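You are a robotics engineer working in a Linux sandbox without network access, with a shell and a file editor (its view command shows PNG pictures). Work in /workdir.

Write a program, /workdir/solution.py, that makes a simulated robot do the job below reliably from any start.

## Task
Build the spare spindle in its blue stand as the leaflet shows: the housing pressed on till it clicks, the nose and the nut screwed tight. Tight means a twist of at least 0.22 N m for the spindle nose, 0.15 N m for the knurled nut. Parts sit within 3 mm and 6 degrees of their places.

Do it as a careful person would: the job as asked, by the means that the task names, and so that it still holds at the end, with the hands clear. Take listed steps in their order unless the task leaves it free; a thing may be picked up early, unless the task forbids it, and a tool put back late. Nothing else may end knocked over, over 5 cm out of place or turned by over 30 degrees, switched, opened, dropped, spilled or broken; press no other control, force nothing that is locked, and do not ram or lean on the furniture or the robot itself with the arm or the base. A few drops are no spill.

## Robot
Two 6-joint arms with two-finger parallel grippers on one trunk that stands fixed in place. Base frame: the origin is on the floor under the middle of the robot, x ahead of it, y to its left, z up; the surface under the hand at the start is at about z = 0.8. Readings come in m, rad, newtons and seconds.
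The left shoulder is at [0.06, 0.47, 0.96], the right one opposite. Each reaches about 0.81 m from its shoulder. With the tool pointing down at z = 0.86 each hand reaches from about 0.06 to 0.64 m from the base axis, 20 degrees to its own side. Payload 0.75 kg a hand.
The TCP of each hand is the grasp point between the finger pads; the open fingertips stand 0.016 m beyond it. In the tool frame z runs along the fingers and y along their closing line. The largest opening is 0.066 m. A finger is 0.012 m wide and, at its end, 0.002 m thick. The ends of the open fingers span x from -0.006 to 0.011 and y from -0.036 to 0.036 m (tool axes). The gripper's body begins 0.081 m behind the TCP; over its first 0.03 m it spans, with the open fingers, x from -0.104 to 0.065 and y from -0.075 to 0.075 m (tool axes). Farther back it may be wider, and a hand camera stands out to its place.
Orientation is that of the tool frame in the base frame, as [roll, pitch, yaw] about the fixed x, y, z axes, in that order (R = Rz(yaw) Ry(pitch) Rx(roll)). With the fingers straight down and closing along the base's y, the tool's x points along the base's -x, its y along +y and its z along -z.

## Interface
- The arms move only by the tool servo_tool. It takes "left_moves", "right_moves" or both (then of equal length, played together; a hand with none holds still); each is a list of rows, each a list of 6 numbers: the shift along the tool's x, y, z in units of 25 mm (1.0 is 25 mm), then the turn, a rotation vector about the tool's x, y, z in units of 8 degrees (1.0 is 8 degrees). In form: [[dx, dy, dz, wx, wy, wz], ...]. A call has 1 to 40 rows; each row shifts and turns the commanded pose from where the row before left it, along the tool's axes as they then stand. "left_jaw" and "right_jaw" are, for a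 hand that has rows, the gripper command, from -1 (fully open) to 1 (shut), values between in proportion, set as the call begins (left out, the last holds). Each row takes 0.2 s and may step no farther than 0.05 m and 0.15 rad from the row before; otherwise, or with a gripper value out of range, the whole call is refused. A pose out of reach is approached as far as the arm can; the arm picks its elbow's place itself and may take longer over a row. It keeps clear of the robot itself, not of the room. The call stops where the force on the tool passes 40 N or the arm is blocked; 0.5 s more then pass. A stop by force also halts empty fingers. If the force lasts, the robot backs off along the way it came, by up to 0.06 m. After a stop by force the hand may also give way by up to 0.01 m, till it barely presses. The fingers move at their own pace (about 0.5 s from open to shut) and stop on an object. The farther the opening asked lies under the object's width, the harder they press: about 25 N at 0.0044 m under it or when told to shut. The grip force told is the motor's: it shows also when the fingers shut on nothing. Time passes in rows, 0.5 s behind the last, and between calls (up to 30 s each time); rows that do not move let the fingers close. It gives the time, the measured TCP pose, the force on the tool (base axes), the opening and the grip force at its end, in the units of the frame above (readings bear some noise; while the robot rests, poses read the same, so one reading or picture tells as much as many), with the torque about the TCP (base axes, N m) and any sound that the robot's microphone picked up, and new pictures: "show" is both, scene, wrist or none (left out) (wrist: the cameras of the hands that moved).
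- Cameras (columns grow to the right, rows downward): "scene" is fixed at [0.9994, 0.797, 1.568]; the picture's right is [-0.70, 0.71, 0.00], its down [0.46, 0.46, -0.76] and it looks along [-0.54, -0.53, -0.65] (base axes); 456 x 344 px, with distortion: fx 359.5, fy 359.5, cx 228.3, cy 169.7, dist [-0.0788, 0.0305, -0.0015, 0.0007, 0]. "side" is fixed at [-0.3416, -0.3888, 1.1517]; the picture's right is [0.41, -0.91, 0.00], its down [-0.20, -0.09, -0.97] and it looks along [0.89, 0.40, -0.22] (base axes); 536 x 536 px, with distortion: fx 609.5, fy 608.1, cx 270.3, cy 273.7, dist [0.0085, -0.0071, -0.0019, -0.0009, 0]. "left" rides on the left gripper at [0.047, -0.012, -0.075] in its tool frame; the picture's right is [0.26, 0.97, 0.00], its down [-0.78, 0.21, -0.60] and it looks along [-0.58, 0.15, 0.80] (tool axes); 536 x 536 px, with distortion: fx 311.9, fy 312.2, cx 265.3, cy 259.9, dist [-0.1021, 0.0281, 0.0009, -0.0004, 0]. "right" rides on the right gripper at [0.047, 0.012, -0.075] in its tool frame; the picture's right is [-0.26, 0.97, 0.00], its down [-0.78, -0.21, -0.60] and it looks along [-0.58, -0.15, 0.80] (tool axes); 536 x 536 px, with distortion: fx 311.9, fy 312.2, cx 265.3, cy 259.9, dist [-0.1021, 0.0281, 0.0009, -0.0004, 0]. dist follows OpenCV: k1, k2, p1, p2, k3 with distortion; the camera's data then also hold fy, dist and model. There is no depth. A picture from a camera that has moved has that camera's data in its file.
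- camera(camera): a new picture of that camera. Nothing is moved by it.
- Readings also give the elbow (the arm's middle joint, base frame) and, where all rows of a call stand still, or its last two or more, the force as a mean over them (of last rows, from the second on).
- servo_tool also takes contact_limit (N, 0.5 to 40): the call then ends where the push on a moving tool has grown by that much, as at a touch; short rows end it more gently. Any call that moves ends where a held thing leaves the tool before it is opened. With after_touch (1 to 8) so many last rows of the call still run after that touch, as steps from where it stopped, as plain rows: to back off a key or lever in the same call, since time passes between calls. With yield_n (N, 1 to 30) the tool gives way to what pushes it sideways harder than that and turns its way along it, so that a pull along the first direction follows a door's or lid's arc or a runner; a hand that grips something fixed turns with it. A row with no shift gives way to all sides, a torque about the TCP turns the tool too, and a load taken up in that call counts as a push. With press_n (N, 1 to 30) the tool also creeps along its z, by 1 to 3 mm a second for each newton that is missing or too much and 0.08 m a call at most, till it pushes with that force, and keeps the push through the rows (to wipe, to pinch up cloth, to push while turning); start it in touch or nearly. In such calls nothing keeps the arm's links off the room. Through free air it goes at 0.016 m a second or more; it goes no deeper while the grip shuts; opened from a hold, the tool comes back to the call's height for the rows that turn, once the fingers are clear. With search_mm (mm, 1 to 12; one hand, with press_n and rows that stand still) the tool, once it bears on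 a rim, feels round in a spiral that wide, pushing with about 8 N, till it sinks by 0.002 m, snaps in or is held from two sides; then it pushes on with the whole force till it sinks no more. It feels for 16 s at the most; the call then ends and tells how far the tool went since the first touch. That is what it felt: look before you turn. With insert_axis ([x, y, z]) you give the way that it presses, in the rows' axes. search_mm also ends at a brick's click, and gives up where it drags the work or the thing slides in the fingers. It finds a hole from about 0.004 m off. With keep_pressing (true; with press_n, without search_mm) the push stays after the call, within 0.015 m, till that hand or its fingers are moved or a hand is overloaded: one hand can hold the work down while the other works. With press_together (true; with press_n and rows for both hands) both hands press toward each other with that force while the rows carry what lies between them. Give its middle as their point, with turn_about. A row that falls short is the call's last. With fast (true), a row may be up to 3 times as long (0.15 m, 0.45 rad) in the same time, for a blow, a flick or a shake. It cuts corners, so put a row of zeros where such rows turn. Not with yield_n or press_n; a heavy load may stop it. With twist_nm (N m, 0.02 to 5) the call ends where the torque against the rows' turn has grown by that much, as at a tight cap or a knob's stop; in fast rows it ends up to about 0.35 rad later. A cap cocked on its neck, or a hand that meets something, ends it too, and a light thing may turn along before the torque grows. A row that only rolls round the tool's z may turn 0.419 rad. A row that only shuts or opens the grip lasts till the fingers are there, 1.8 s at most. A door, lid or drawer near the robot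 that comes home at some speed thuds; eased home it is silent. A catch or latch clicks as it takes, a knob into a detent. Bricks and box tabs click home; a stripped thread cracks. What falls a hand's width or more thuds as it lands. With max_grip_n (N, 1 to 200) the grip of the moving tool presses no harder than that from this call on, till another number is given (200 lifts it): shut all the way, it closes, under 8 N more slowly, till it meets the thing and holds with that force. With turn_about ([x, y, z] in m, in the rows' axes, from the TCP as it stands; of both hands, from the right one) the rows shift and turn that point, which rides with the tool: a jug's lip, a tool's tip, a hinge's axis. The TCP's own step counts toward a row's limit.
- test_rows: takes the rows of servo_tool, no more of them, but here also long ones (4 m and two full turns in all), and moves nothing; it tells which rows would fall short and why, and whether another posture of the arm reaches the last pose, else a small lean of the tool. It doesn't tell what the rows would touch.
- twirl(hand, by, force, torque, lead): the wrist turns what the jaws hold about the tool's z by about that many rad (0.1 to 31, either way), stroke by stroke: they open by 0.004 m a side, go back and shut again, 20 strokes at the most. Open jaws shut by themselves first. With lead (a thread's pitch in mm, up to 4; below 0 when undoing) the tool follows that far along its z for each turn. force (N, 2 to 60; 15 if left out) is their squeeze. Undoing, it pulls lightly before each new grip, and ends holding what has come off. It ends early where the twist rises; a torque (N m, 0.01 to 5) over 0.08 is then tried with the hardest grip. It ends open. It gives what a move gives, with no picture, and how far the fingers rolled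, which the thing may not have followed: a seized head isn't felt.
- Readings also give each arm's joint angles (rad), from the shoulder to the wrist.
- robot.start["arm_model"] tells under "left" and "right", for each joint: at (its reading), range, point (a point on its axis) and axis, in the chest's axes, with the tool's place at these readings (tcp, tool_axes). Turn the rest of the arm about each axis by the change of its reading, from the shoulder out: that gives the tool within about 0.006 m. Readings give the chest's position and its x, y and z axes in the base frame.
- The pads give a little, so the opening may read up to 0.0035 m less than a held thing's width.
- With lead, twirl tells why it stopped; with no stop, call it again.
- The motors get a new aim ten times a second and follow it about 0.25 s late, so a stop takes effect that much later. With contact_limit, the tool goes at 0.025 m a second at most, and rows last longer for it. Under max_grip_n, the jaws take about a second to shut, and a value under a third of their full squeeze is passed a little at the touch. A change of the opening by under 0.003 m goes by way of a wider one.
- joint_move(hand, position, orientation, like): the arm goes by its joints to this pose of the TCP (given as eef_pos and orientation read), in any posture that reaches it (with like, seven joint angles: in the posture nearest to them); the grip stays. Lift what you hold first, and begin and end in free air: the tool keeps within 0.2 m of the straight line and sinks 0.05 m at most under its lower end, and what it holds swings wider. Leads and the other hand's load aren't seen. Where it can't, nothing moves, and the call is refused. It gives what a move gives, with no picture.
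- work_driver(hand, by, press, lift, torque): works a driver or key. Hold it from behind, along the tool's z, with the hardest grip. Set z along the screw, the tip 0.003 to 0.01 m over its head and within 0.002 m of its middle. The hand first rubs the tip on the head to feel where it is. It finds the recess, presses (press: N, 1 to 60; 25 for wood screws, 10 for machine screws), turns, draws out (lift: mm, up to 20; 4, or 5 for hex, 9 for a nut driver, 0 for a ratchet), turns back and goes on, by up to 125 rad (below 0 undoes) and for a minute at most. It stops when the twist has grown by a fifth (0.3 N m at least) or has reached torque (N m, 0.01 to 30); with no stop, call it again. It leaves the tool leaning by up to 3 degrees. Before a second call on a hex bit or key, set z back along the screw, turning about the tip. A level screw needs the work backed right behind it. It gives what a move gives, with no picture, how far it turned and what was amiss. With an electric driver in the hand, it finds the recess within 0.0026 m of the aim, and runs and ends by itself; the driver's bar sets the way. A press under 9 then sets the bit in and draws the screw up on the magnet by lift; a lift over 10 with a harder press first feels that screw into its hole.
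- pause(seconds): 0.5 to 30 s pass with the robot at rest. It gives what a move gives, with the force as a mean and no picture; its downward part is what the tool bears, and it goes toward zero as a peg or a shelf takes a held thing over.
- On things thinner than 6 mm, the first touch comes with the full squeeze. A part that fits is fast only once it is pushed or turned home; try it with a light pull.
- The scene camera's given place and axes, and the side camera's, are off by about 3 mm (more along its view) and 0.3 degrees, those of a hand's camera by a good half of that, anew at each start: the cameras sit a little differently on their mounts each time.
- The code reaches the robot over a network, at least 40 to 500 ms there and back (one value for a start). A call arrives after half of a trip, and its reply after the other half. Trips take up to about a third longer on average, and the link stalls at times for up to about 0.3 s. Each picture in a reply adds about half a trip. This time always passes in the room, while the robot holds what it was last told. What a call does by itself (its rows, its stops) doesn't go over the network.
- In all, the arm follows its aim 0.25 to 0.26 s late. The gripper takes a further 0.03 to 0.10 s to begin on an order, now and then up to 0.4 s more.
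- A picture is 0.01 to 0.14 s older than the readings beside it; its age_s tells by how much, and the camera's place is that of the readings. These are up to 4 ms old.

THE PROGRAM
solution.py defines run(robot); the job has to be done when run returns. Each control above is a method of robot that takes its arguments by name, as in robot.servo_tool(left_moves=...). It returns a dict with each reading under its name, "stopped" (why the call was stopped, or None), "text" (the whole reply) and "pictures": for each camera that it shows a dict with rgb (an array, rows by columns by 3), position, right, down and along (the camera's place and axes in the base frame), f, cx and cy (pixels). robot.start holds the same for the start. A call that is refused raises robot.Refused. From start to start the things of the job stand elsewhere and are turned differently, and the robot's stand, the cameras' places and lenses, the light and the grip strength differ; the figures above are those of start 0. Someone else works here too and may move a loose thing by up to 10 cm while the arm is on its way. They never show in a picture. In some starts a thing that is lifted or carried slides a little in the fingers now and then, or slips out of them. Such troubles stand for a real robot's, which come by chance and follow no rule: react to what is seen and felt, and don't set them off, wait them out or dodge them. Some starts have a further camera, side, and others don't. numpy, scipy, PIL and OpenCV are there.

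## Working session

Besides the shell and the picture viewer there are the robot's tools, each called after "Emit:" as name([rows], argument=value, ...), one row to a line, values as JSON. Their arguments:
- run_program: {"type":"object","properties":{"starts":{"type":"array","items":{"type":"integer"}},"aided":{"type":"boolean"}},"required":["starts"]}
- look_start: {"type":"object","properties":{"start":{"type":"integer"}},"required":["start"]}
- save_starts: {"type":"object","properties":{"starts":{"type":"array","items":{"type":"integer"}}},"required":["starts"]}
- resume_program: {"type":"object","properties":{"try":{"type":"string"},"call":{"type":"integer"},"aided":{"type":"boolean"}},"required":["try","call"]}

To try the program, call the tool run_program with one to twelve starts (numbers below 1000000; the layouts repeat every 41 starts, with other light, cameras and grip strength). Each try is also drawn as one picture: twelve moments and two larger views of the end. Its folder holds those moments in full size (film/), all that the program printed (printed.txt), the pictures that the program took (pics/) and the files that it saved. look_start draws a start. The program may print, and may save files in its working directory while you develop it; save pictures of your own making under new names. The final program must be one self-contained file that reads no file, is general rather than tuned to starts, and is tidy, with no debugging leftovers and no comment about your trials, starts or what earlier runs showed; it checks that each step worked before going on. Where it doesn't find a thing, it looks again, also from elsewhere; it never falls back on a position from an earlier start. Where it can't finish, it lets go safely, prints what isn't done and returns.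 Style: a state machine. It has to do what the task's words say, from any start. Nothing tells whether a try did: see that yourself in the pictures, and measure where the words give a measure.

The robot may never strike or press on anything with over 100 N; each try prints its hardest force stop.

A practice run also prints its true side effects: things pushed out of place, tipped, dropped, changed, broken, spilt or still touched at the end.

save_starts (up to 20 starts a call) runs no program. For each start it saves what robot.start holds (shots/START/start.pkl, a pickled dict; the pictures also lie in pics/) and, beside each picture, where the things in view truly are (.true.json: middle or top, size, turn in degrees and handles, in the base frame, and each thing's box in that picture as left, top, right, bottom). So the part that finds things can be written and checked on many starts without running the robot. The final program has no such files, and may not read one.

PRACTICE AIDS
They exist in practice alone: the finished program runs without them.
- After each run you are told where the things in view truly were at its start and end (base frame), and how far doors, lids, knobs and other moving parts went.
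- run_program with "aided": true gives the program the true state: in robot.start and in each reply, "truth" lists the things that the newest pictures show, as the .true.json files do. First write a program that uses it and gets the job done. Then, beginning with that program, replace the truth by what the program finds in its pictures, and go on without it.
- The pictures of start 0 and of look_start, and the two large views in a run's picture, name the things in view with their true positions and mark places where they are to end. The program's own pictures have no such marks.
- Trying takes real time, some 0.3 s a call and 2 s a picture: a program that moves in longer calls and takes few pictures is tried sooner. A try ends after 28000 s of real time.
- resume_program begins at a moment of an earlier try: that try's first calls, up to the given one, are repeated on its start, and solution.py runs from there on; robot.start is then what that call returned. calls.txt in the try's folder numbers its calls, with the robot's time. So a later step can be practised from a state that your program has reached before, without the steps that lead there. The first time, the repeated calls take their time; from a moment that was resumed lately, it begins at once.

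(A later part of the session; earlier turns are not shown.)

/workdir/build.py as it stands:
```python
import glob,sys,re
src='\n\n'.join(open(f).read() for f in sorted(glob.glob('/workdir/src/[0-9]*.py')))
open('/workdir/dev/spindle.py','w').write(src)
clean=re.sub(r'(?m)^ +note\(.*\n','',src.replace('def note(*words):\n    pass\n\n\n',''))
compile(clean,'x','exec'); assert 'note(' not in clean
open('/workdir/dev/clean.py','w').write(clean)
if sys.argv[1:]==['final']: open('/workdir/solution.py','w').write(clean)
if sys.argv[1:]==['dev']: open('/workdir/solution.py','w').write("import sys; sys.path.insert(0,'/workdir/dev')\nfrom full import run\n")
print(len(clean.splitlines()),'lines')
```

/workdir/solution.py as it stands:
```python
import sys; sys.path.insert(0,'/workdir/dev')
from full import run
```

```bash
cd /workdir; grep -a EXP runs/057_start*/notes.txt | cut -c1-400; cat dev/cfg.txt; cat dev/e5.py
```

```text
runs/057_start143/notes.txt:[559] EXP run 15 1.0 False rel,rotor (-53.0, -149.0) turned 111 t 1162.8 grip 19.7 True
runs/057_start143/notes.txt:[562] EXP run 15 1.0 False rel,rotor (-162.0, -149.0) turned 222 t 1170.2 grip 20.2 True
runs/057_start143/notes.txt:[565] EXP run 15 1.0 False rel,rotor (90.0, -149.0) turned 333 t 1177.6 grip 19.7 True
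runs/057_start143/notes.txt:[568] EXP run 15 1.0 False rel,rotor (-18.0, -149.0) turned 445 t 1185.2 grip 20.0 True
runs/057_start143/notes.txt:[571] EXP run 15 1.0 False rel,rotor (-126.0, -149.0) turned 557 t 1192.6 grip 19.9 True
runs/057_start143/notes.txt:[574] EXP run 15 1.0 False rel,rotor (127.0, -149.0) turned 668 t 1200.2 grip 20.0 True
runs/057_start143/notes.txt:[577] EXP run 15 1.0 False rel,rotor (19.0, -149.0) turned 780 t 1207.5 grip 19.7 True
runs/057_start143/notes.txt:[580] EXP run 15 1.0 False rel,rotor (-89.0, -149.0) turned 891 t 1214.8 grip 19.9 True
runs/057_start143/notes.txt:[583] EXP run 15 1.0 False rel,rotor (162.0, -149.0) turned 1002 t 1222.1 grip 20.3 True
runs/057_start143/notes.txt:[586] EXP run 15 1.0 False rel,rotor (56.0, -149.0) turned 1113 t 1229.5 grip 19.5 True
runs/057_start143/notes.txt:[590] EXP g9 15 1.0 False rel,rotor (-54.0, -148.0) turned 1224 t 1238.1 grip 8.1 True
runs/057_start143/notes.txt:[593] EXP g9 15 1.0 False rel,rotor (-162.0, -148.0) turned 1336 t 1245.5 grip 8.6 True
runs/057_start143/notes.txt:[596] EXP g9 15 1.0 False rel,rotor (90.0, -148.0) turned 1447 t 1252.7 grip 8.5 True
runs/057_start143/notes.txt:[599] EXP g9 15 1.0 False rel,rotor (54.0, 141.0) turned 1558 t 1260.0 grip 8.9 True
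runs/057_start143/notes.txt:[602] EXP g9 15 1.0 False rel,rotor (53.0, 34.0) turned 1669 t 1267.2 grip 8.3 True
runs/057_start143/notes.txt:[605] EXP g9 15 1.0 False rel,rotor (51.0, -73.0) turned 1780 t 1274.5 grip 9.0 True
runs/057_start143/notes.txt:[609] EXP g14 15 1.0 False rel,rotor (50.0, -179.0) turned 1891 t 1283.1 grip 12.1 True
runs/057_start143/notes.txt:[612] EXP g14 15 1.0 False rel,rotor (49.0, 74.0) turned 2002 t 1290.4 grip 12.2 True
runs/057_start143/notes.txt:[616] EXP g20 15 1.0 False rel,rotor (46.0, -30.0) turned 2113 t 1298.9 grip 19.7 True
runs/057_start143/notes.txt:[619] EXP g20 15 1.0 False rel,rotor (45.0, -137.0) turned 2225 t 1306.2 grip 20.0 True
runs/057_start143/notes.txt:[622] EXP g20 slow 36 0.24 False rel,rotor (42.0, 118.0) turned 2336 t 1322.3 grip 19.7 True
runs/057_start143/notes.txt:[625] EXP g20 slow 36 0.222 False rel,rotor (39.0, 13.0) turned 2447 t 1339.6 grip 19.9 True
runs/057_start143/notes.txt:[628] EXP g20 slow 36 0.204 False rel,rotor (37.0, -93.0) turned 2558 t 1357.1 grip 20.3 True
runs/057_start143/notes.txt:[631] EXP g20 slow 36 0.186 True rel,rotor (37.0, -116.0) turned 2584 t 1365.0 grip 20.1 True
runs/057_start143/notes.txt:[634] EXP g20 slow 36 0.168 True rel,rotor (37.0, -121.0) turned 2585 t 1369.3 grip 19.9 True
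runs/057_start143/notes.txt:[637] EXP g20 slow 36 0.15 False rel,rotor (35.0, 128.0) turned 2696 t 1385.5 grip 20.3 True
runs/057_start143/notes.txt:[640] EXP g20 slow 36 0.132 True rel,rotor (36.0, 122.0) turned 2701 t 1390.5 grip 19.6 True
runs/057_start143/notes.txt:[644] EXP g26 15 1.0 False rel,rotor (36.0, 16.0) turned 2813 t 1398.4 grip 19.8 True
runs/057_start143/notes.txt:[647] EXP g26 15 1.0 False rel,rotor (35.0, -92.0) turned 2924 t 1405.9 grip 20.1 True
runs/057_start143/notes.txt:[651] EXP g33 15 1.0 False rel,rotor (35.0, 161.0) turned 3035 t 1414.6 grip 20.0 True
runs/057_start143/notes.txt:[654] EXP g33 15 1.0 False rel,rotor (35.0, 53.0) turned 3146 t 1421.9 grip 19.6 True
runs/057_start143/notes.txt:[657] EXP g33 slow 36 1.0 False rel,rotor (34.0, -54.0) turned 3257 t 1433.7 grip 20.5 True
runs/057_start143/notes.txt:[660] EXP g33 slow 36 1.0 False rel,rotor (34.0, -162.0) turned 3368 t 1445.4 grip 20.2 True
runs/057_start143/notes.txt:[663] EXP g33 slow 36 1.0 False rel,rotor (33.0, 91.0) turned 3478 t 1457.1 grip 20.1 True
runs/057_start143/notes.txt:[666] EXP g33 slow 36 1.0 False rel,rotor (33.0, -17.0) turned 3589 t 1468.6 grip 20.3 True
runs/057_start143/notes.txt:[669] EXP g33 slow 36 1.0 False rel,rotor (32.0, -124.0) turned 3700 t 1480.3 grip 20.1 True
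runs/057_start143/notes.txt:[672] EXP g33 slow 36 1.0 False rel,rotor (32.0, 128.0) turned 3811 t 1491.9 grip 19.9 True
runs/057_start143/notes.txt:[672] EXP [{'name': 'knurled nut', 'centre': [0.496, 0.091, 0.995], 'size': [0.025, 0.024, 0.022], 'yaw': 160.0, 'tilt': 0, 'foot_top_z': [0.984, 1.006]}]
runs/057_start143/notes.txt:[677] EXP undo g14 15 1.0 False rel,rotor (32.0, -123.0) turned 3699 t 1500.6 grip 12.1 True
runs/057_start143/notes.txt:[682] EXP undo g20 15 1.0 False rel,rotor (33.0, -17.0) turned 3589 t 1510.1 grip 20.2 True
runs/057_start143/notes.txt:[686] EXP undo g26 15 1.0 False rel,rotor (34.0, 90.0) turned 3478 t 1518.8 grip 20.0 True
runs/057_start143/notes.txt:[690] EXP undo g200 15 1.0 False rel,rotor (35.0, -163.0) turned 3367 t 1527.5 grip 19.5 True
runs/057_start153/notes.txt:[522] EXP run 16 1.0 False rel,rotor (25.0, -169.0) turned 119 t 993.8 grip 33.0 True
runs/057_start153/notes.txt:[525] EXP run 16 1.0 False rel,rotor (-91.0, -169.0) turned 238 t 1001.5 grip 33.1 True
runs/057_start153/notes.txt:[528] EXP run 16 1.0 False rel,rotor (150.0, -170.0) turned 356 t 1009.0 grip 33.4 True
runs/057_start153/notes.txt:[531] EXP run 16 1.0 False rel,rotor (29.0, -170.0) turned 474 t 1016.7 grip 32.8 True
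runs/057_start153/notes.txt:[534] EXP run 16 1.0 False rel,rotor (-89.0, -170.0) turned 592 t 1024.4 grip 33.5 True
runs/057_start153/notes.txt:[537] EXP run 16 1.0 False rel,rotor (151.0, -170.0) turned 710 t 1032.0 grip 33.3 True
runs/057_start153/notes.txt:[540] EXP run 16 1.0 False rel,rotor (29.0, -170.0) turned 828 t 1039.8 grip 32.8 True
runs/057_start153/notes.txt:[543] EXP run 16 1.0 False rel,rotor (-89.0, -170.0) turned 946 t 1048.0 grip 33.0 True
runs/057_start153/notes.txt:[546] EXP run 16 1.0 False rel,rotor (152.0, -170.0) turned 1065 t 1055.7 grip 33.1 True
runs/057_start153/notes.txt:[549] EXP run 16 1.0 False rel,rotor (30.0, -170.0) turned 1183 t 1063.5 grip 33.0 True
runs/057_start153/notes.txt:[553] EXP g9 16 1.0 False rel,rotor (-90.0, -170.0) turned 1302 t 1072.6 grip 11.1 True
runs/057_start153/notes.txt:[556] EXP g9 16 1.0 False rel,rotor (152.0, -171.0) turned 1420 t 1080.6 grip 11.0 True
runs/057_start153/notes.txt:[559] EXP g9 16 1.0 False rel,rotor (139.0, 82.0) turned 1539 t 1088.3 grip 10.6 True
runs/057_start153/notes.txt:[562] EXP g9 16 1.0 False rel,rotor (138.0, -36.0) turned 1658 t 1096.1 grip 11.0 True
runs/057_start153/notes.txt:[565] EXP g9 16 1.0 False rel,rotor (137.0, -144.0) turned 1776 t 1104.3 grip 8.9 True
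runs/057_start153/notes.txt:[569] EXP g14 16 1.0 False rel,rotor (137.0, 109.0) turned 1895 t 1113.4 grip 13.4 True
runs/057_start153/notes.txt:[572] EXP g14 16 1.0 False rel,rotor (136.0, 2.0) turned 2013 t 1121.0 grip 12.8 True
runs/057_start153/notes.txt:[576] EXP g20 16 1.0 False rel,rotor (135.0, -104.0) turned 2131 t 1129.8 grip 19.9 True
runs/057_start153/notes.txt:[579] EXP g20 16 1.0 False rel,rotor (133.0, 149.0) turned 2250 t 1137.5 grip 19.8 True
runs/057_start153/notes.txt:[582] EXP g20 slow 36 0.24 False rel,rotor (130.0, 44.0) turned 2368 t 1153.6 grip 19.9 True
runs/057_start153/notes.txt:[585] EXP g20 slow 36 0.222 False rel,rotor (129.0, -63.0) turned 2487 t 1170.9 grip 19.6 True
runs/057_start153/notes.txt:[588] EXP g20 slow 36 0.204 True rel,rotor (128.0, -72.0) turned 2508 t 1177.9 grip 19.3 True
runs/057_start153/notes.txt:[592] EXP g20 slow 36 0.186 True rel,rotor (128.0, -82.0) turned 2518 t 1183.8 grip 20.2 True
runs/057_start153/notes.txt:[596] EXP g20 slow 36 0.168 True rel,rotor (128.0, -84.0) turned 2518 t 1188.6 grip 19.9 True
runs/057_start153/notes.txt:[600] EXP g20 slow 36 0.15 True rel,rotor (128.0, -85.0) turned 2518 t 1193.8 grip 19.3 True
runs/057_start153/notes.txt:[604] EXP g20 slow 36 0.132 True rel,rotor (128.0, -85.0) turned 2517 t 1198.8 grip 19.6 True
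runs/057_start153/notes.txt:[609] EXP g26 16 1.0 False rel,rotor (127.0, 157.0) turned 2636 t 1207.4 grip 32.8 True
runs/057_start153/notes.txt:[612] EXP g26 16 1.0 False rel,rotor (127.0, 48.0) turned 2755 t 1215.2 grip 32.9 True
runs/057_start153/notes.txt:[616] EXP g33 16 1.0 False rel,rotor (125.0, -58.0) turned 2873 t 1224.1 grip 33.3 True
runs/057_start153/notes.txt:[619] EXP g33 16 1.0 False rel,rotor (125.0, -166.0) turned 2992 t 1231.9 grip 32.1 True
runs/057_start153/notes.txt:[622] EXP g33 slow 36 1.0 False rel,rotor (123.0, 87.0) turned 3111 t 1243.8 grip 32.6 True
runs/057_start153/notes.txt:[625] EXP g33 slow 36 1.0 False rel,rotor (122.0, -19.0) turned 3229 t 1255.6 grip 32.9 True
runs/057_start153/notes.txt:[628] EXP g33 slow 36 1.0 False rel,rotor (121.0, -126.0) turned 3348 t 1267.3 grip 33.4 True
runs/057_start153/notes.txt:[631] EXP g33 slow 36 1.0 False rel,rotor (119.0, 128.0) turned 3466 t 1279.2 grip 32.9 True
runs/057_start153/notes.txt:[634] EXP g33 slow 36 1.0 False rel,rotor (118.0, 20.0) turned 3585 t 1291.1 grip 33.3 True
runs/057_start153/notes.txt:[637] EXP g33 slow 36 1.0 False rel,rotor (117.0, -87.0) turned 3703 t 1303.0 grip 32.8 True
runs/057_start153/notes.txt:[637] EXP [{'name': 'knurled nut', 'centre': [0.393, -0.011, 0.995], 'size': [0.025, 0.024, 0.022], 'yaw': 30.0, 'tilt': 0, 'foot_top_z': [0.984, 1.006]}]
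runs/057_start153/notes.txt:[641] EXP undo g14 16 1.0 False rel,rotor (118.0, 30.0) turned 3584 t 1310.7 grip 14.4 True
runs/057_start153/notes.txt:[645] EXP undo g20 16 1.0 False rel,rotor (119.0, 138.0) turned 3466 t 1319.7 grip 19.8 True
runs/057_start153/notes.txt:[649] EXP undo g26 16 1.0 False rel,rotor (120.0, -116.0) turned 3346 t 1328.8 grip 19.9 True
runs/057_start153/notes.txt:[653] EXP undo g200 16 1.0 False rel,rotor (122.0, -10.0) turned 3228 t 1337.8 grip 33.4 True
runs/057_start161/notes.txt:[575] EXP run 24 1.0 False rel,rotor (-67.0, -155.0) turned 179 t 1358.0 grip 32.7 True
runs/057_start161/notes.txt:[578] EXP run 24 1.0 False rel,rotor (113.0, -155.0) turned 358 t 1368.7 grip 32.8 True
runs/057_start161/notes.txt:[581] EXP run 24 1.0 False rel,rotor (-67.0, -155.0) turned 537 t 1379.5 grip 33.3 True
runs/057_start161/notes.txt:[584] EXP run 24 1.0 False rel,rotor (114.0, -156.0) turned 716 t 1390.3 grip 33.2 True
runs/057_start161/notes.txt:[587] EXP run 24 1.0 False rel,rotor (-66.0, -156.0) turned 896 t 1401.1 grip 33.4 True
runs/057_start161/notes.txt:[590] EXP run 24 1.0 False rel,rotor (114.0, -156.0) turned 1075 t 1412.0 grip 32.9 True
runs/057_start161/notes.txt:[593] EXP run 24 1.0 False rel,rotor (-67.0, -156.0) turned 1255 t 1422.8 grip 32.8 True
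runs/057_start161/notes.txt:[597] EXP g9 24 1.0 False rel,rotor (114.0, -157.0) turned 1434 t 1435.3 grip 11.0 True
runs/057_start161/notes.txt:[600] EXP g9 24 1.0 False rel,rotor (107.0, 32.0) turned 1613 t 1445.9 grip 9.6 True
runs/057_start161/notes.txt:[603] EXP g9 24 1.0 False rel,rotor (105.0, -146.0) turned 1793 t 1456.6 grip 9.4 True
runs/057_start161/notes.txt:[606] EXP g9 24 1.0 False rel,rotor (104.0, 35.0) turned 1972 t 1467.4 grip 9.1 True
runs/057_start161/notes.txt:[610] EXP g14 24 1.0 False rel,rotor (103.0, -143.0) turned 2151 t 1479.7 grip 13.3 True
runs/057_start161/notes.txt:[613] EXP g14 24 1.0 False rel,rotor (101.0, 38.0) turned 2330 t 1490.4 grip 13.1 True
runs/057_start161/notes.txt:[617] EXP g20 24 1.0 False rel,rotor (100.0, -140.0) turned 2509 t 1502.9 grip 19.9 True
runs/057_start161/notes.txt:[620] EXP g20 24 1.0 False rel,rotor (98.0, 42.0) turned 2688 t 1513.7 grip 19.7 True
runs/057_start161/notes.txt:[623] EXP g20 slow 36 0.24 False rel,rotor (95.0, -135.0) turned 2868 t 1533.0 grip 19.4 True
runs/057_start161/notes.txt:[626] EXP g20 slow 36 0.222 False rel,rotor (93.0, 47.0) turned 3048 t 1551.5 grip 19.8 True
runs/057_start161/notes.txt:[629] EXP g20 slow 36 0.204 False rel,rotor (92.0, -132.0) turned 3227 t 1569.1 grip 20.0 True
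runs/057_start161/notes.txt:[632] EXP g20 slow 36 0.186 True rel,rotor (92.0, -141.0) turned 3237 t 1576.1 grip 19.8 True
runs/057_start161/notes.txt:[635] EXP g20 slow 36 0.168 True rel,rotor (91.0, -160.0) turned 3261 t 1582.6 grip 19.4 True
runs/057_start161/notes.txt:[638] EXP g20 slow 36 0.15 True rel,rotor (91.0, -176.0) turned 3276 t 1588.7 grip 20.1 True
runs/057_start161/notes.txt:[641] EXP g20 slow 36 0.132 True rel,rotor (91.0, -177.0) turned 3281 t 1593.6 grip 19.4 True
runs/057_start161/notes.txt:[645] EXP g26 24 1.0 False rel,rotor (91.0, 11.0) turned 3461 t 1604.1 grip 32.7 True
runs/057_start161/notes.txt:[648] EXP g26 24 1.0 False rel,rotor (90.0, -166.0) turned 3640 t 1614.9 grip 32.9 True
runs/057_start161/notes.txt:[652] EXP g33 24 1.0 False rel,rotor (88.0, 16.0) turned 3820 t 1627.1 grip 32.6 True
runs/057_start161/notes.txt:[655] EXP g33 24 1.0 False rel,rotor (87.0, -162.0) turned 3998 t 1637.9 grip 32.9 True
runs/057_start161/notes.txt:[658] EXP g33 slow 36 1.0 False rel,rotor (85.0, 21.0) turned 4177 t 1651.0 grip 33.3 True
runs/057_start161/notes.txt:[661] EXP g33 slow 36 1.0 False rel,rotor (84.0, -157.0) turned 4356 t 1664.3 grip 32.8 True
runs/057_start161/notes.txt:[664] EXP g33 slow 36 1.0 False rel,rotor (83.0, 25.0) turned 4535 t 1677.5 grip 32.6 True
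runs/057_start161/notes.txt:[667] EXP g33 slow 36 1.0 False rel,rotor (82.0, -154.0) turned 4715 t 1690.8 grip 33.2 True
runs/057_start161/notes.txt:[670] EXP g33 slow 36 1.0 False rel,rotor (81.0, 29.0) turned 4894 t 1704.0 grip 32.4 True
runs/057_start161/notes.txt:[673] EXP g33 slow 36 1.0 False rel,rotor (80.0, -149.0) turned 5074 t 1717.2 grip 32.9 True
runs/057_start161/notes.txt:[673] EXP [{'name': 'knurled nut', 'centre': [0.394, -0.11, 0.995], 'size': [0.025, 0.024, 0.022], 'yaw': -69.0, 'tilt': 0, 'foot_top_z': [0.984, 1.006]}]
runs/057_start161/notes.txt:[677] EXP undo g14 24 1.0 False rel,rotor (81.0, 20.0) turned 4894 t 1727.6 grip 14.6 True
runs/057_start161/notes.txt:[681] EXP undo g20 24 1.0 False rel,rotor (82.0, -164.0) turned 4715 t 1740.0 grip 19.8 True
runs/057_start161/notes.txt:[685] EXP undo g26 24 1.0 False rel,rotor (84.0, 14.0) turned 4536 t 1752.5 grip 19.6 True
runs/057_start161/notes.txt:[689] EXP undo g200 24 1.0 False rel,rotor (85.0, -169.0) turned 4356 t 1764.7 grip 32.8 True
runs/057_start166/notes.txt:[530] EXP run 18 1.0 False rel,rotor (-74.0, -173.0) turned 134 t 1025.2 grip 33.2 True
runs/057_start166/notes.txt:[533] EXP run 18 1.0 False rel,rotor (155.0, -173.0) turned 269 t 1033.4 grip 33.0 True
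runs/057_start166/notes.txt:[536] EXP run 18 1.0 False rel,rotor (18.0, -173.0) turned 403 t 1041.5 grip 33.0 True
runs/057_start166/notes.txt:[539] EXP run 18 1.0 False rel,rotor (-119.0, -173.0) turned 536 t 1049.7 grip 33.0 True
runs/057_start166/notes.txt:[542] EXP run 18 1.0 False rel,rotor (106.0, -173.0) turned 669 t 1058.1 grip 32.9 True
runs/057_start166/notes.txt:[545] EXP run 18 1.0 False rel,rotor (-23.0, -173.0) turned 803 t 1066.3 grip 33.2 True
runs/057_start166/notes.txt:[548] EXP run 18 1.0 False rel,rotor (-162.0, -173.0) turned 937 t 1074.7 grip 32.7 True
runs/057_start166/notes.txt:[551] EXP run 18 1.0 False rel,rotor (63.0, -173.0) turned 1071 t 1082.9 grip 33.2 True
runs/057_start166/notes.txt:[554] EXP run 18 1.0 False rel,rotor (-72.0, -173.0) turned 1205 t 1091.1 grip 32.8 True
runs/057_start166/notes.txt:[558] EXP g9 18 1.0 False rel,rotor (157.0, -173.0) turned 1340 t 1100.6 grip 11.2 True
runs/057_start166/notes.txt:[561] EXP g9 18 1.0 False rel,rotor (56.0, 150.0) turned 1473 t 1108.8 grip 9.9 True
runs/057_start166/notes.txt:[564] EXP g9 18 1.0 False rel,rotor (56.0, 15.0) turned 1607 t 1117.0 grip 9.6 True
runs/057_start166/notes.txt:[567] EXP g9 18 1.0 False rel,rotor (54.0, -105.0) turned 1741 t 1125.6 grip 9.6 True
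runs/057_start166/notes.txt:[571] EXP g14 18 1.0 False rel,rotor (53.0, 121.0) turned 1874 t 1135.1 grip 13.3 True
runs/057_start166/notes.txt:[574] EXP g14 18 1.0 False rel,rotor (52.0, -13.0) turned 2008 t 1143.5 grip 13.0 True
runs/057_start166/notes.txt:[578] EXP g20 18 1.0 False rel,rotor (51.0, -136.0) turned 2142 t 1153.0 grip 19.3 True
runs/057_start166/notes.txt:[581] EXP g20 18 1.0 False rel,rotor (49.0, 91.0) turned 2276 t 1161.5 grip 19.6 True
runs/057_start166/notes.txt:[584] EXP g20 slow 36 0.24 False rel,rotor (47.0, -24.0) turned 2410 t 1177.8 grip 18.9 True
runs/057_start166/notes.txt:[587] EXP g20 slow 36 0.222 False rel,rotor (45.0, -156.0) turned 2543 t 1195.4 grip 19.4 True
runs/057_start166/notes.txt:[590] EXP g20 slow 36 0.204 False rel,rotor (43.0, 88.0) turned 2677 t 1212.0 grip 18.6 True
runs/057_start166/notes.txt:[593] EXP g20 slow 36 0.186 False rel,rotor (42.0, -46.0) turned 2811 t 1228.4 grip 19.7 True
runs/057_start166/notes.txt:[596] EXP g20 slow 36 0.168 True rel,rotor (41.0, -66.0) turned 2834 t 1235.4 grip 19.5 True
runs/057_start166/notes.txt:[599] EXP g20 slow 36 0.15 True rel,rotor (41.0, -66.0) turned 2835 t 1239.5 grip 19.7 True
runs/057_start166/notes.txt:[602] EXP g20 slow 36 0.132 True rel,rotor (41.0, -66.0) turned 2835 t 1243.3 grip 19.7 True
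runs/057_start166/notes.txt:[606] EXP g26 18 1.0 False rel,rotor (40.0, 164.0) turned 2967 t 1251.3 grip 33.1 False
runs/057_start166/notes.txt:[609] EXP g26 18 1.0 False rel,rotor (40.0, 31.0) turned 3103 t 1259.8 grip 32.9 False
runs/057_start166/notes.txt:[613] EXP g33 18 1.0 False rel,rotor (39.0, -87.0) turned 3237 t 1269.3 grip 32.7 False
runs/057_start166/notes.txt:[616] EXP g33 18 1.0 False rel,rotor (38.0, 140.0) turned 3371 t 1277.6 grip 33.3 False
runs/057_start166/notes.txt:[619] EXP g33 slow 36 1.0 False rel,rotor (37.0, 23.0) turned 3505 t 1289.5 grip 32.8 False
runs/057_start166/notes.txt:[622] EXP g33 slow 36 1.0 False rel,rotor (35.0, -109.0) turned 3639 t 1301.6 grip 33.0 False
runs/057_start166/notes.txt:[625] EXP g33 slow 36 1.0 False rel,rotor (35.0, 133.0) turned 3773 t 1313.5 grip 33.0 False
runs/057_start166/notes.txt:[628] EXP g33 slow 36 1.0 False rel,rotor (33.0, 0.0) turned 3908 t 1325.3 grip 32.7 False
runs/057_start166/notes.txt:[631] EXP g33 slow 36 1.0 False rel,rotor (33.0, -118.0) turned 4042 t 1337.3 grip 32.9 False
runs/057_start166/notes.txt:[634] EXP g33 slow 36 1.0 False rel,rotor (32.0, 109.0) turned 4175 t 1349.4 grip 33.4 False
runs/057_start166/notes.txt:[634] EXP [{'name': 'knurled nut', 'centre': [0.394, -0.01, 0.995], 'size': [0.025, 0.024, 0.022], 'yaw': 141.0, 'tilt': 0, 'foot_top_z': [0.984, 1.006]}]
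runs/057_start166/notes.txt:[638] EXP undo g14 18 1.0 False rel,rotor (33.0, -129.0) turned 4041 t 1357.5 grip 14.4 False
runs/057_start166/notes.txt:[642] EXP undo g20 18 1.0 False rel,rotor (34.0, 4.0) turned 3908 t 1367.0 grip 19.8 False
runs/057_start166/notes.txt:[646] EXP undo g26 18 1.0 False rel,rotor (35.0, 119.0) turned 3774 t 1376.5 grip 32.7 False
runs/057_start166/notes.txt:[650] EXP undo g200 18 1.0 False rel,rotor (37.0, -110.0) turned 3641 t 1385.9 grip 32.5 False
dict(at=('SCREW','knurled nut'),exp='/workdir/dev/e5.py')
cell.line_up(); s=Screwing(cell,job.part); s.hold.take(); s.reach()
def rel():
    T={x['name']:x for x in d.robot.last.get('truth') or []}
    if 'rotor' not in T or 'knurled nut' not in T: return 0,0
    return round((T['knurled nut']['yaw']-T['rotor']['yaw']+180)%360-180,2),T['rotor']['yaw']
def go(tag,rows,twist=1.0):
    before=rel(); r=s.stroke(rows,twist); d.p('EXP',tag,rows,twist,r,'rel,rotor',rel(),'turned',round(s.part.turned/DEG),'t',d.robot.last['time_s'],'grip',d.robot.last[s.hold.arm.side+'_grip_force'],cell.latched)
    return abs((rel()[1]-before[1]+180)%360-180)
def grip(n): cell.set_jaw(s.hold.arm,0,3,max_grip_n=n)
N=round((s.first-s.last)/STROKE_STEP)
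while s.part.turned<1100*DEG: go('run',N)
grip(9)
for k in range(6):
    if go('g9',N)>25: break
go('g9',N); go('g9',N)
for g in (14,20):
    grip(g); go(f'g{g}',N); go(f'g{g}',N)
for tw in (0.24,0.222,0.204,0.186,0.168,0.15,0.132): go('g20 slow',36,tw)
grip(26); go('g26',N); go('g26',N)
grip(200); go('g33',N); go('g33',N)
for k in range(6): go('g33 slow',36)
d.p('EXP',[x for x in d.robot.last.get('truth') if x['name']=='knurled nut'])
s.first,s.last=s.last,s.first
for g in (14,20,26,200):
    grip(g); go(f'undo g{g}',N)
```

```bash
cd /workdir; cat src/80_threads.py
```

```text
# ---------------------------------------------------------------- holding and screwing

STROKE_STEP = 7.5 * DEG


class Hold:
    """A hand that comes from the side and holds a part of the spindle."""

    def __init__(self, cell, arm, body, away, lean):
        self.cell, self.arm, self.body = cell, arm, body
        height, depth = HOLDS[body.name]
        point = np.append(body.place[:2], height + 15 * MM * (lean - np.pi / 2))
        self.width = 2 * body.shape.radius_at(height - body.seat)
        self.opening = min(self.width + 34 * MM, FULL_OPENING)
        self.tool = backed_off(leaning(point, arm.heading(point) - arm.sign * away, lean), -depth)
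        self.joints = [arm.joints_for(backed_off(self.tool, back)) for back in (0, 30 * MM)]
        self.strain = max(arm.strain(q) for q in self.joints)
        self.cost = 0.5 * self.strain - 2 * away - 6 * lean + 9 * max(lean - np.pi / 2, 0)

    @classmethod
    def options(cls, cell, arm, body):
        """The clear ways for an arm to hold the body, the best first."""
        cloud = cell.cloud(arm, [body], cell.other(arm).parked)
        holds = [cls(cell, arm, body, away * DEG, lean * DEG)
                 for away in range(-30, 61, 15) for lean in range(70, 101, 10)]
        return sorted((hold for hold in holds if hold.strain < 6 and hold.joints[0][2] > WELL_BENT
                       and min(cell.clearance(arm, q, cloud, hold.opening) for q in hold.joints) > 2 * MM),
                      key=lambda hold: hold.cost)

    def take(self):
        """Comes in along the fingers, correcting the arm by its camera on the way, and shuts them."""
        cell, arm, tips = self.cell, self.arm, apply(self.tool, PINCH)
        cell.park(cell.other(arm))
        arm.jaw = self.opening
        cell.travel(arm, self.joints[1])
        look_at_spindle(cell, arm)
        cell.slide(arm, backed_off(self.tool, 10 * MM), pace=0.4)
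        look_at_spindle(cell, arm)
        for back in (4 * MM, 0):
            cell.nudge(arm, PINCH, tips - back * self.tool[:3, 2])
            note("hold", arm)
        if self.body.name == "rotor":
            self.enter_gap(tips)
        arm.jaw = 0
        cell.relax(arm, max_grip_n=200)
        cell.set_jaw(arm, 0, 1)
        note("hold", arm)
        if abs(arm.opening - self.width) > 3 * MM:
            raise Trouble(f"the {arm.side} hand did not get hold of the {self.body.name}")

    def enter_gap(self, tips):
        """Brings the fingers round the shaft between the nut and the dust ring, and lets them rest on the ring."""
        cell, arm = self.cell, self.arm
        for _ in range(8):
            cell.set_jaw(arm, self.width + 4 * MM, 2)
            note("gap", arm)
            if arm.opening < self.width + 6 * MM:
                break
            on_ring = arm.opening > cell.parts["knurled nut"].width
            cell.set_jaw(arm, self.opening, 1)
            cell.nudge(arm, PINCH, np.append(tips[:2], apply(arm.tool, PINCH)[2] + (3 * MM if on_ring else -1.2 * MM)))
        for down in (3.5 * MM, 6 * MM):
            cell.nudge(arm, PINCH, tips - UP * down, free=False)
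            note("hold", arm)

    def leave(self):
        draw_back(self.cell, self.arm, self.opening, 35 * MM)


class Screwing:
    """One hand holds the spindle, which would turn along. The other swings round it, leaning, stroke by stroke."""

    def __init__(self, cell, part):
        self.cell, self.part, self.thread = cell, part, THREADS[part.name]
        self.opening = min(part.width + 16 * MM, FULL_OPENING)
        self.point = np.append(part.place[:2], part.seat + part.grip + 2 * MM)
        plans = []
        for room, arm in itertools.product((4 * MM, 2 * MM), sorted(cell.arms, key=lambda a: a.distance(self.point))):
            if not plans or max(map(merit, plans)) < 50:
                plans += self.plans(arm, room)
        if not plans:
            raise Trouble(f"the hands have no room to turn the {part.name}")
        _, self.arm, self.hold, self.lean, self.first, self.last = max(plans, key=merit)
        self.heading = (self.first + self.last) / 2
        note("screwing", self.arm.side, self.lean / DEG, self.first / DEG, self.last / DEG, self.hold.tool[:3, 2])

    def plans(self, arm, room):
        """Ways to hold and to turn with that much room, each with its merit: long strokes, a small lean, much room."""
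        cell = self.cell
        for hold in Hold.options(cell, cell.other(arm), cell.parts[self.thread.body])[:4]:
            holder = hold.arm.cloud(hold.joints[0], hold.width, 0.5 * MM)
            cloud = np.vstack([cell.cloud(arm, [self.part], hold.arm.parked), holder])
            for lean in (17, 24, 31, 38, 46):
                first, last = self.span(arm, lean * DEG, cloud, room)
                worth = min((first - last) / DEG, 135) - 2.2 * (lean - 17) + 15 * (room / MM - 4)
                if first - last > 25 * DEG:
                    yield worth, arm, hold, lean * DEG, first, last

    def span(self, arm, lean, cloud, room):
        """The first and last heading of the longest stroke that the arm can make at that lean, its elbow well bent."""
        middle, ends = arm.heading(self.point), []

        def possible(heading):
            q = arm.joints_for(leaning(self.point, heading, lean))
            return (arm.strain(q) < 3.5 and q[2] > WELL_BENT
                    and self.cell.clearance(arm, q, cloud, self.opening) > room)

        if not possible(middle):
            return middle, middle
        for sense in (1, -1):
            count = 0
            while count < 12 and possible(middle + sense * (count + 1) * STROKE_STEP):
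                count += 1
            ends.append(middle + sense * count * STROKE_STEP)
        return ends

    def reach(self):
        """Brings the open fingers of the turning hand round the part."""
        cell, arm = self.cell, self.arm
        tool, arm.jaw = leaning(self.point, self.heading, self.lean), self.opening
        cell.travel(arm, arm.joints_for(backed_off(tool, 45 * MM)))
        look_at_spindle(cell, arm)
        cell.slide(arm, backed_off(tool, 12 * MM), pace=0.4)
        look_at_spindle(cell, arm)
        cell.slide(arm, tool, pace=0.3)
        note("there", arm)

    def swing(self, to, rows, wait=0, **options):
        """Swings the hand to a heading, after so many rows of waiting. Tells if a twist ended it early."""
        arm, path = self.arm, [self.arm.q] * (1 + wait)
        for heading in np.linspace(self.heading, to, rows + 1)[1:]:
            path.append(arm.joints_for(leaning(self.point, heading, self.lean), path[-1]))
        stopped = self.cell.follow({arm: path[1:]}, **options)["stopped"]
        self.heading = to + wrapped(np.arctan2(arm.tool[1, 2], arm.tool[0, 2]) - to)
        if stopped and "torque" not in stopped:
            raise Trouble(f"the {arm.side} arm was stopped: {stopped}")
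        return bool(stopped)

    def regrip(self):
        """Opens, swings back and shuts again, and makes sure that both hands hold."""
        cell, arm = self.cell, self.arm
        arm.jaw = self.opening
        self.swing(self.first, 1 + int(abs(self.first - self.heading) / (2.5 * STROKE_STEP)), wait=2, pace=2.5)
        if np.linalg.norm(apply(arm.tool, PINCH) - self.point) > 4 * MM:
            cell.nudge(arm, PINCH, self.point)
        cell.set_jaw(arm, 0, 2, max_grip_n=self.thread.squeeze)
        note("regrip", arm, self.cell.latched)
        if abs(arm.opening - self.part.width) > 4 * MM or abs(self.hold.arm.opening - self.hold.width) > 3.5 * MM:
            raise Trouble(f"a hand lost its grip while the {self.part.name} was turned")

    def stroke(self, rows, twist):
        """Takes a new grip and turns through one stroke. Tells if the twist was reached."""
        self.regrip()
        reached = self.swing(self.last, rows, pace=1, free=False, push=(0, 0, -2, 0, 0, 0), twist_nm=float(twist))
        self.part.turned += self.first - self.heading
        note("turn", self.arm, round(self.heading / DEG), round(twist, 3), reached, self.hold.arm.opening, (apply(self.hold.arm.tool, PINCH) * 1e3).round(1), self.cell.latched)
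        return reached

    def turn(self):
        """Runs the thread down and tightens it. Returns the twist that was reached.

        A stop long before the thread's end counts only if the next stroke stops too. Where the fingers slip before
        the first twist is reached, slow strokes follow, each of which asks for less.
        """
        thread, stops = self.thread, 0
        while self.part.turned < thread.length:
            stops = stops + 1 if self.stroke(round((self.first - self.last) / STROKE_STEP), thread.aim) else 0
            if stops > (self.part.turned < 0.85 * thread.length):
                return thread.aim
        twists = np.arange(thread.aim, 0.6 * thread.asked, -0.018).round(3)
        return next((twist for twist in twists if self.stroke(36, twist)), 0)

    def leave(self):
        draw_back(self.cell, self.arm, self.opening, 45 * MM)
```

```bash
cd /workdir; rm -f dev/cfg.txt; python build.py final; cmp solution.py ckpt/solution_055.py && echo same; grep -n "THREADS" -A4 src/[1-7]*.py | head -30; wc -l solution.py; grep -n "open(\|note(\|pickle\|import " solution.py
```

```text
2371 lines
same
src/30_kit.py:71:THREADS = {"spindle nose": Thread("motor housing", 0.22, 0.29, 1400 * DEG, 16),
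src/30_kit.py-72-           "knurled nut": Thread("rotor", 0.15, 0.24, 1520 * DEG, 200)}
src/30_kit.py-73-THREAD_LENGTH = 4 * MM
src/30_kit.py-74-# name: the height at which it is held, and how deep between the fingers
src/30_kit.py-75-HOLDS = {"motor housing": (80 * MM, 8 * MM), "rotor": (165.5 * MM, 2.5 * MM)}
--
src/30_kit.py:89:        self.landing = self.seat + THREAD_LENGTH * (name in THREADS)
src/30_kit.py-90-        self.holders = [frame(None, np.array(place) * MM) for place in HOLDERS.get(name, ())]
src/30_kit.py-91-        self.sure = self.seated = False
src/30_kit.py-92-        self.turned = 0
src/30_kit.py-93-
--
src/30_kit.py:97:        thread = THREADS.get(self.name)
src/30_kit.py-98-        return self.landing - THREAD_LENGTH * min(1, self.turned / thread.length) if thread else self.seat
src/30_kit.py-99-
src/30_kit.py-100-
src/30_kit.py-101-def over_board(x, y, beyond):
2371 solution.py
7:import collections
8:import enum
9:import functools
10:import itertools
11:import operator
12:import re
14:import cv2
15:import numpy as np
16:from scipy.sparse.csgraph import dijkstra
17:from scipy.spatial import ConvexHull
18:from scipy.spatial.distance import cdist
19:from scipy.spatial.transform import Rotation
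```

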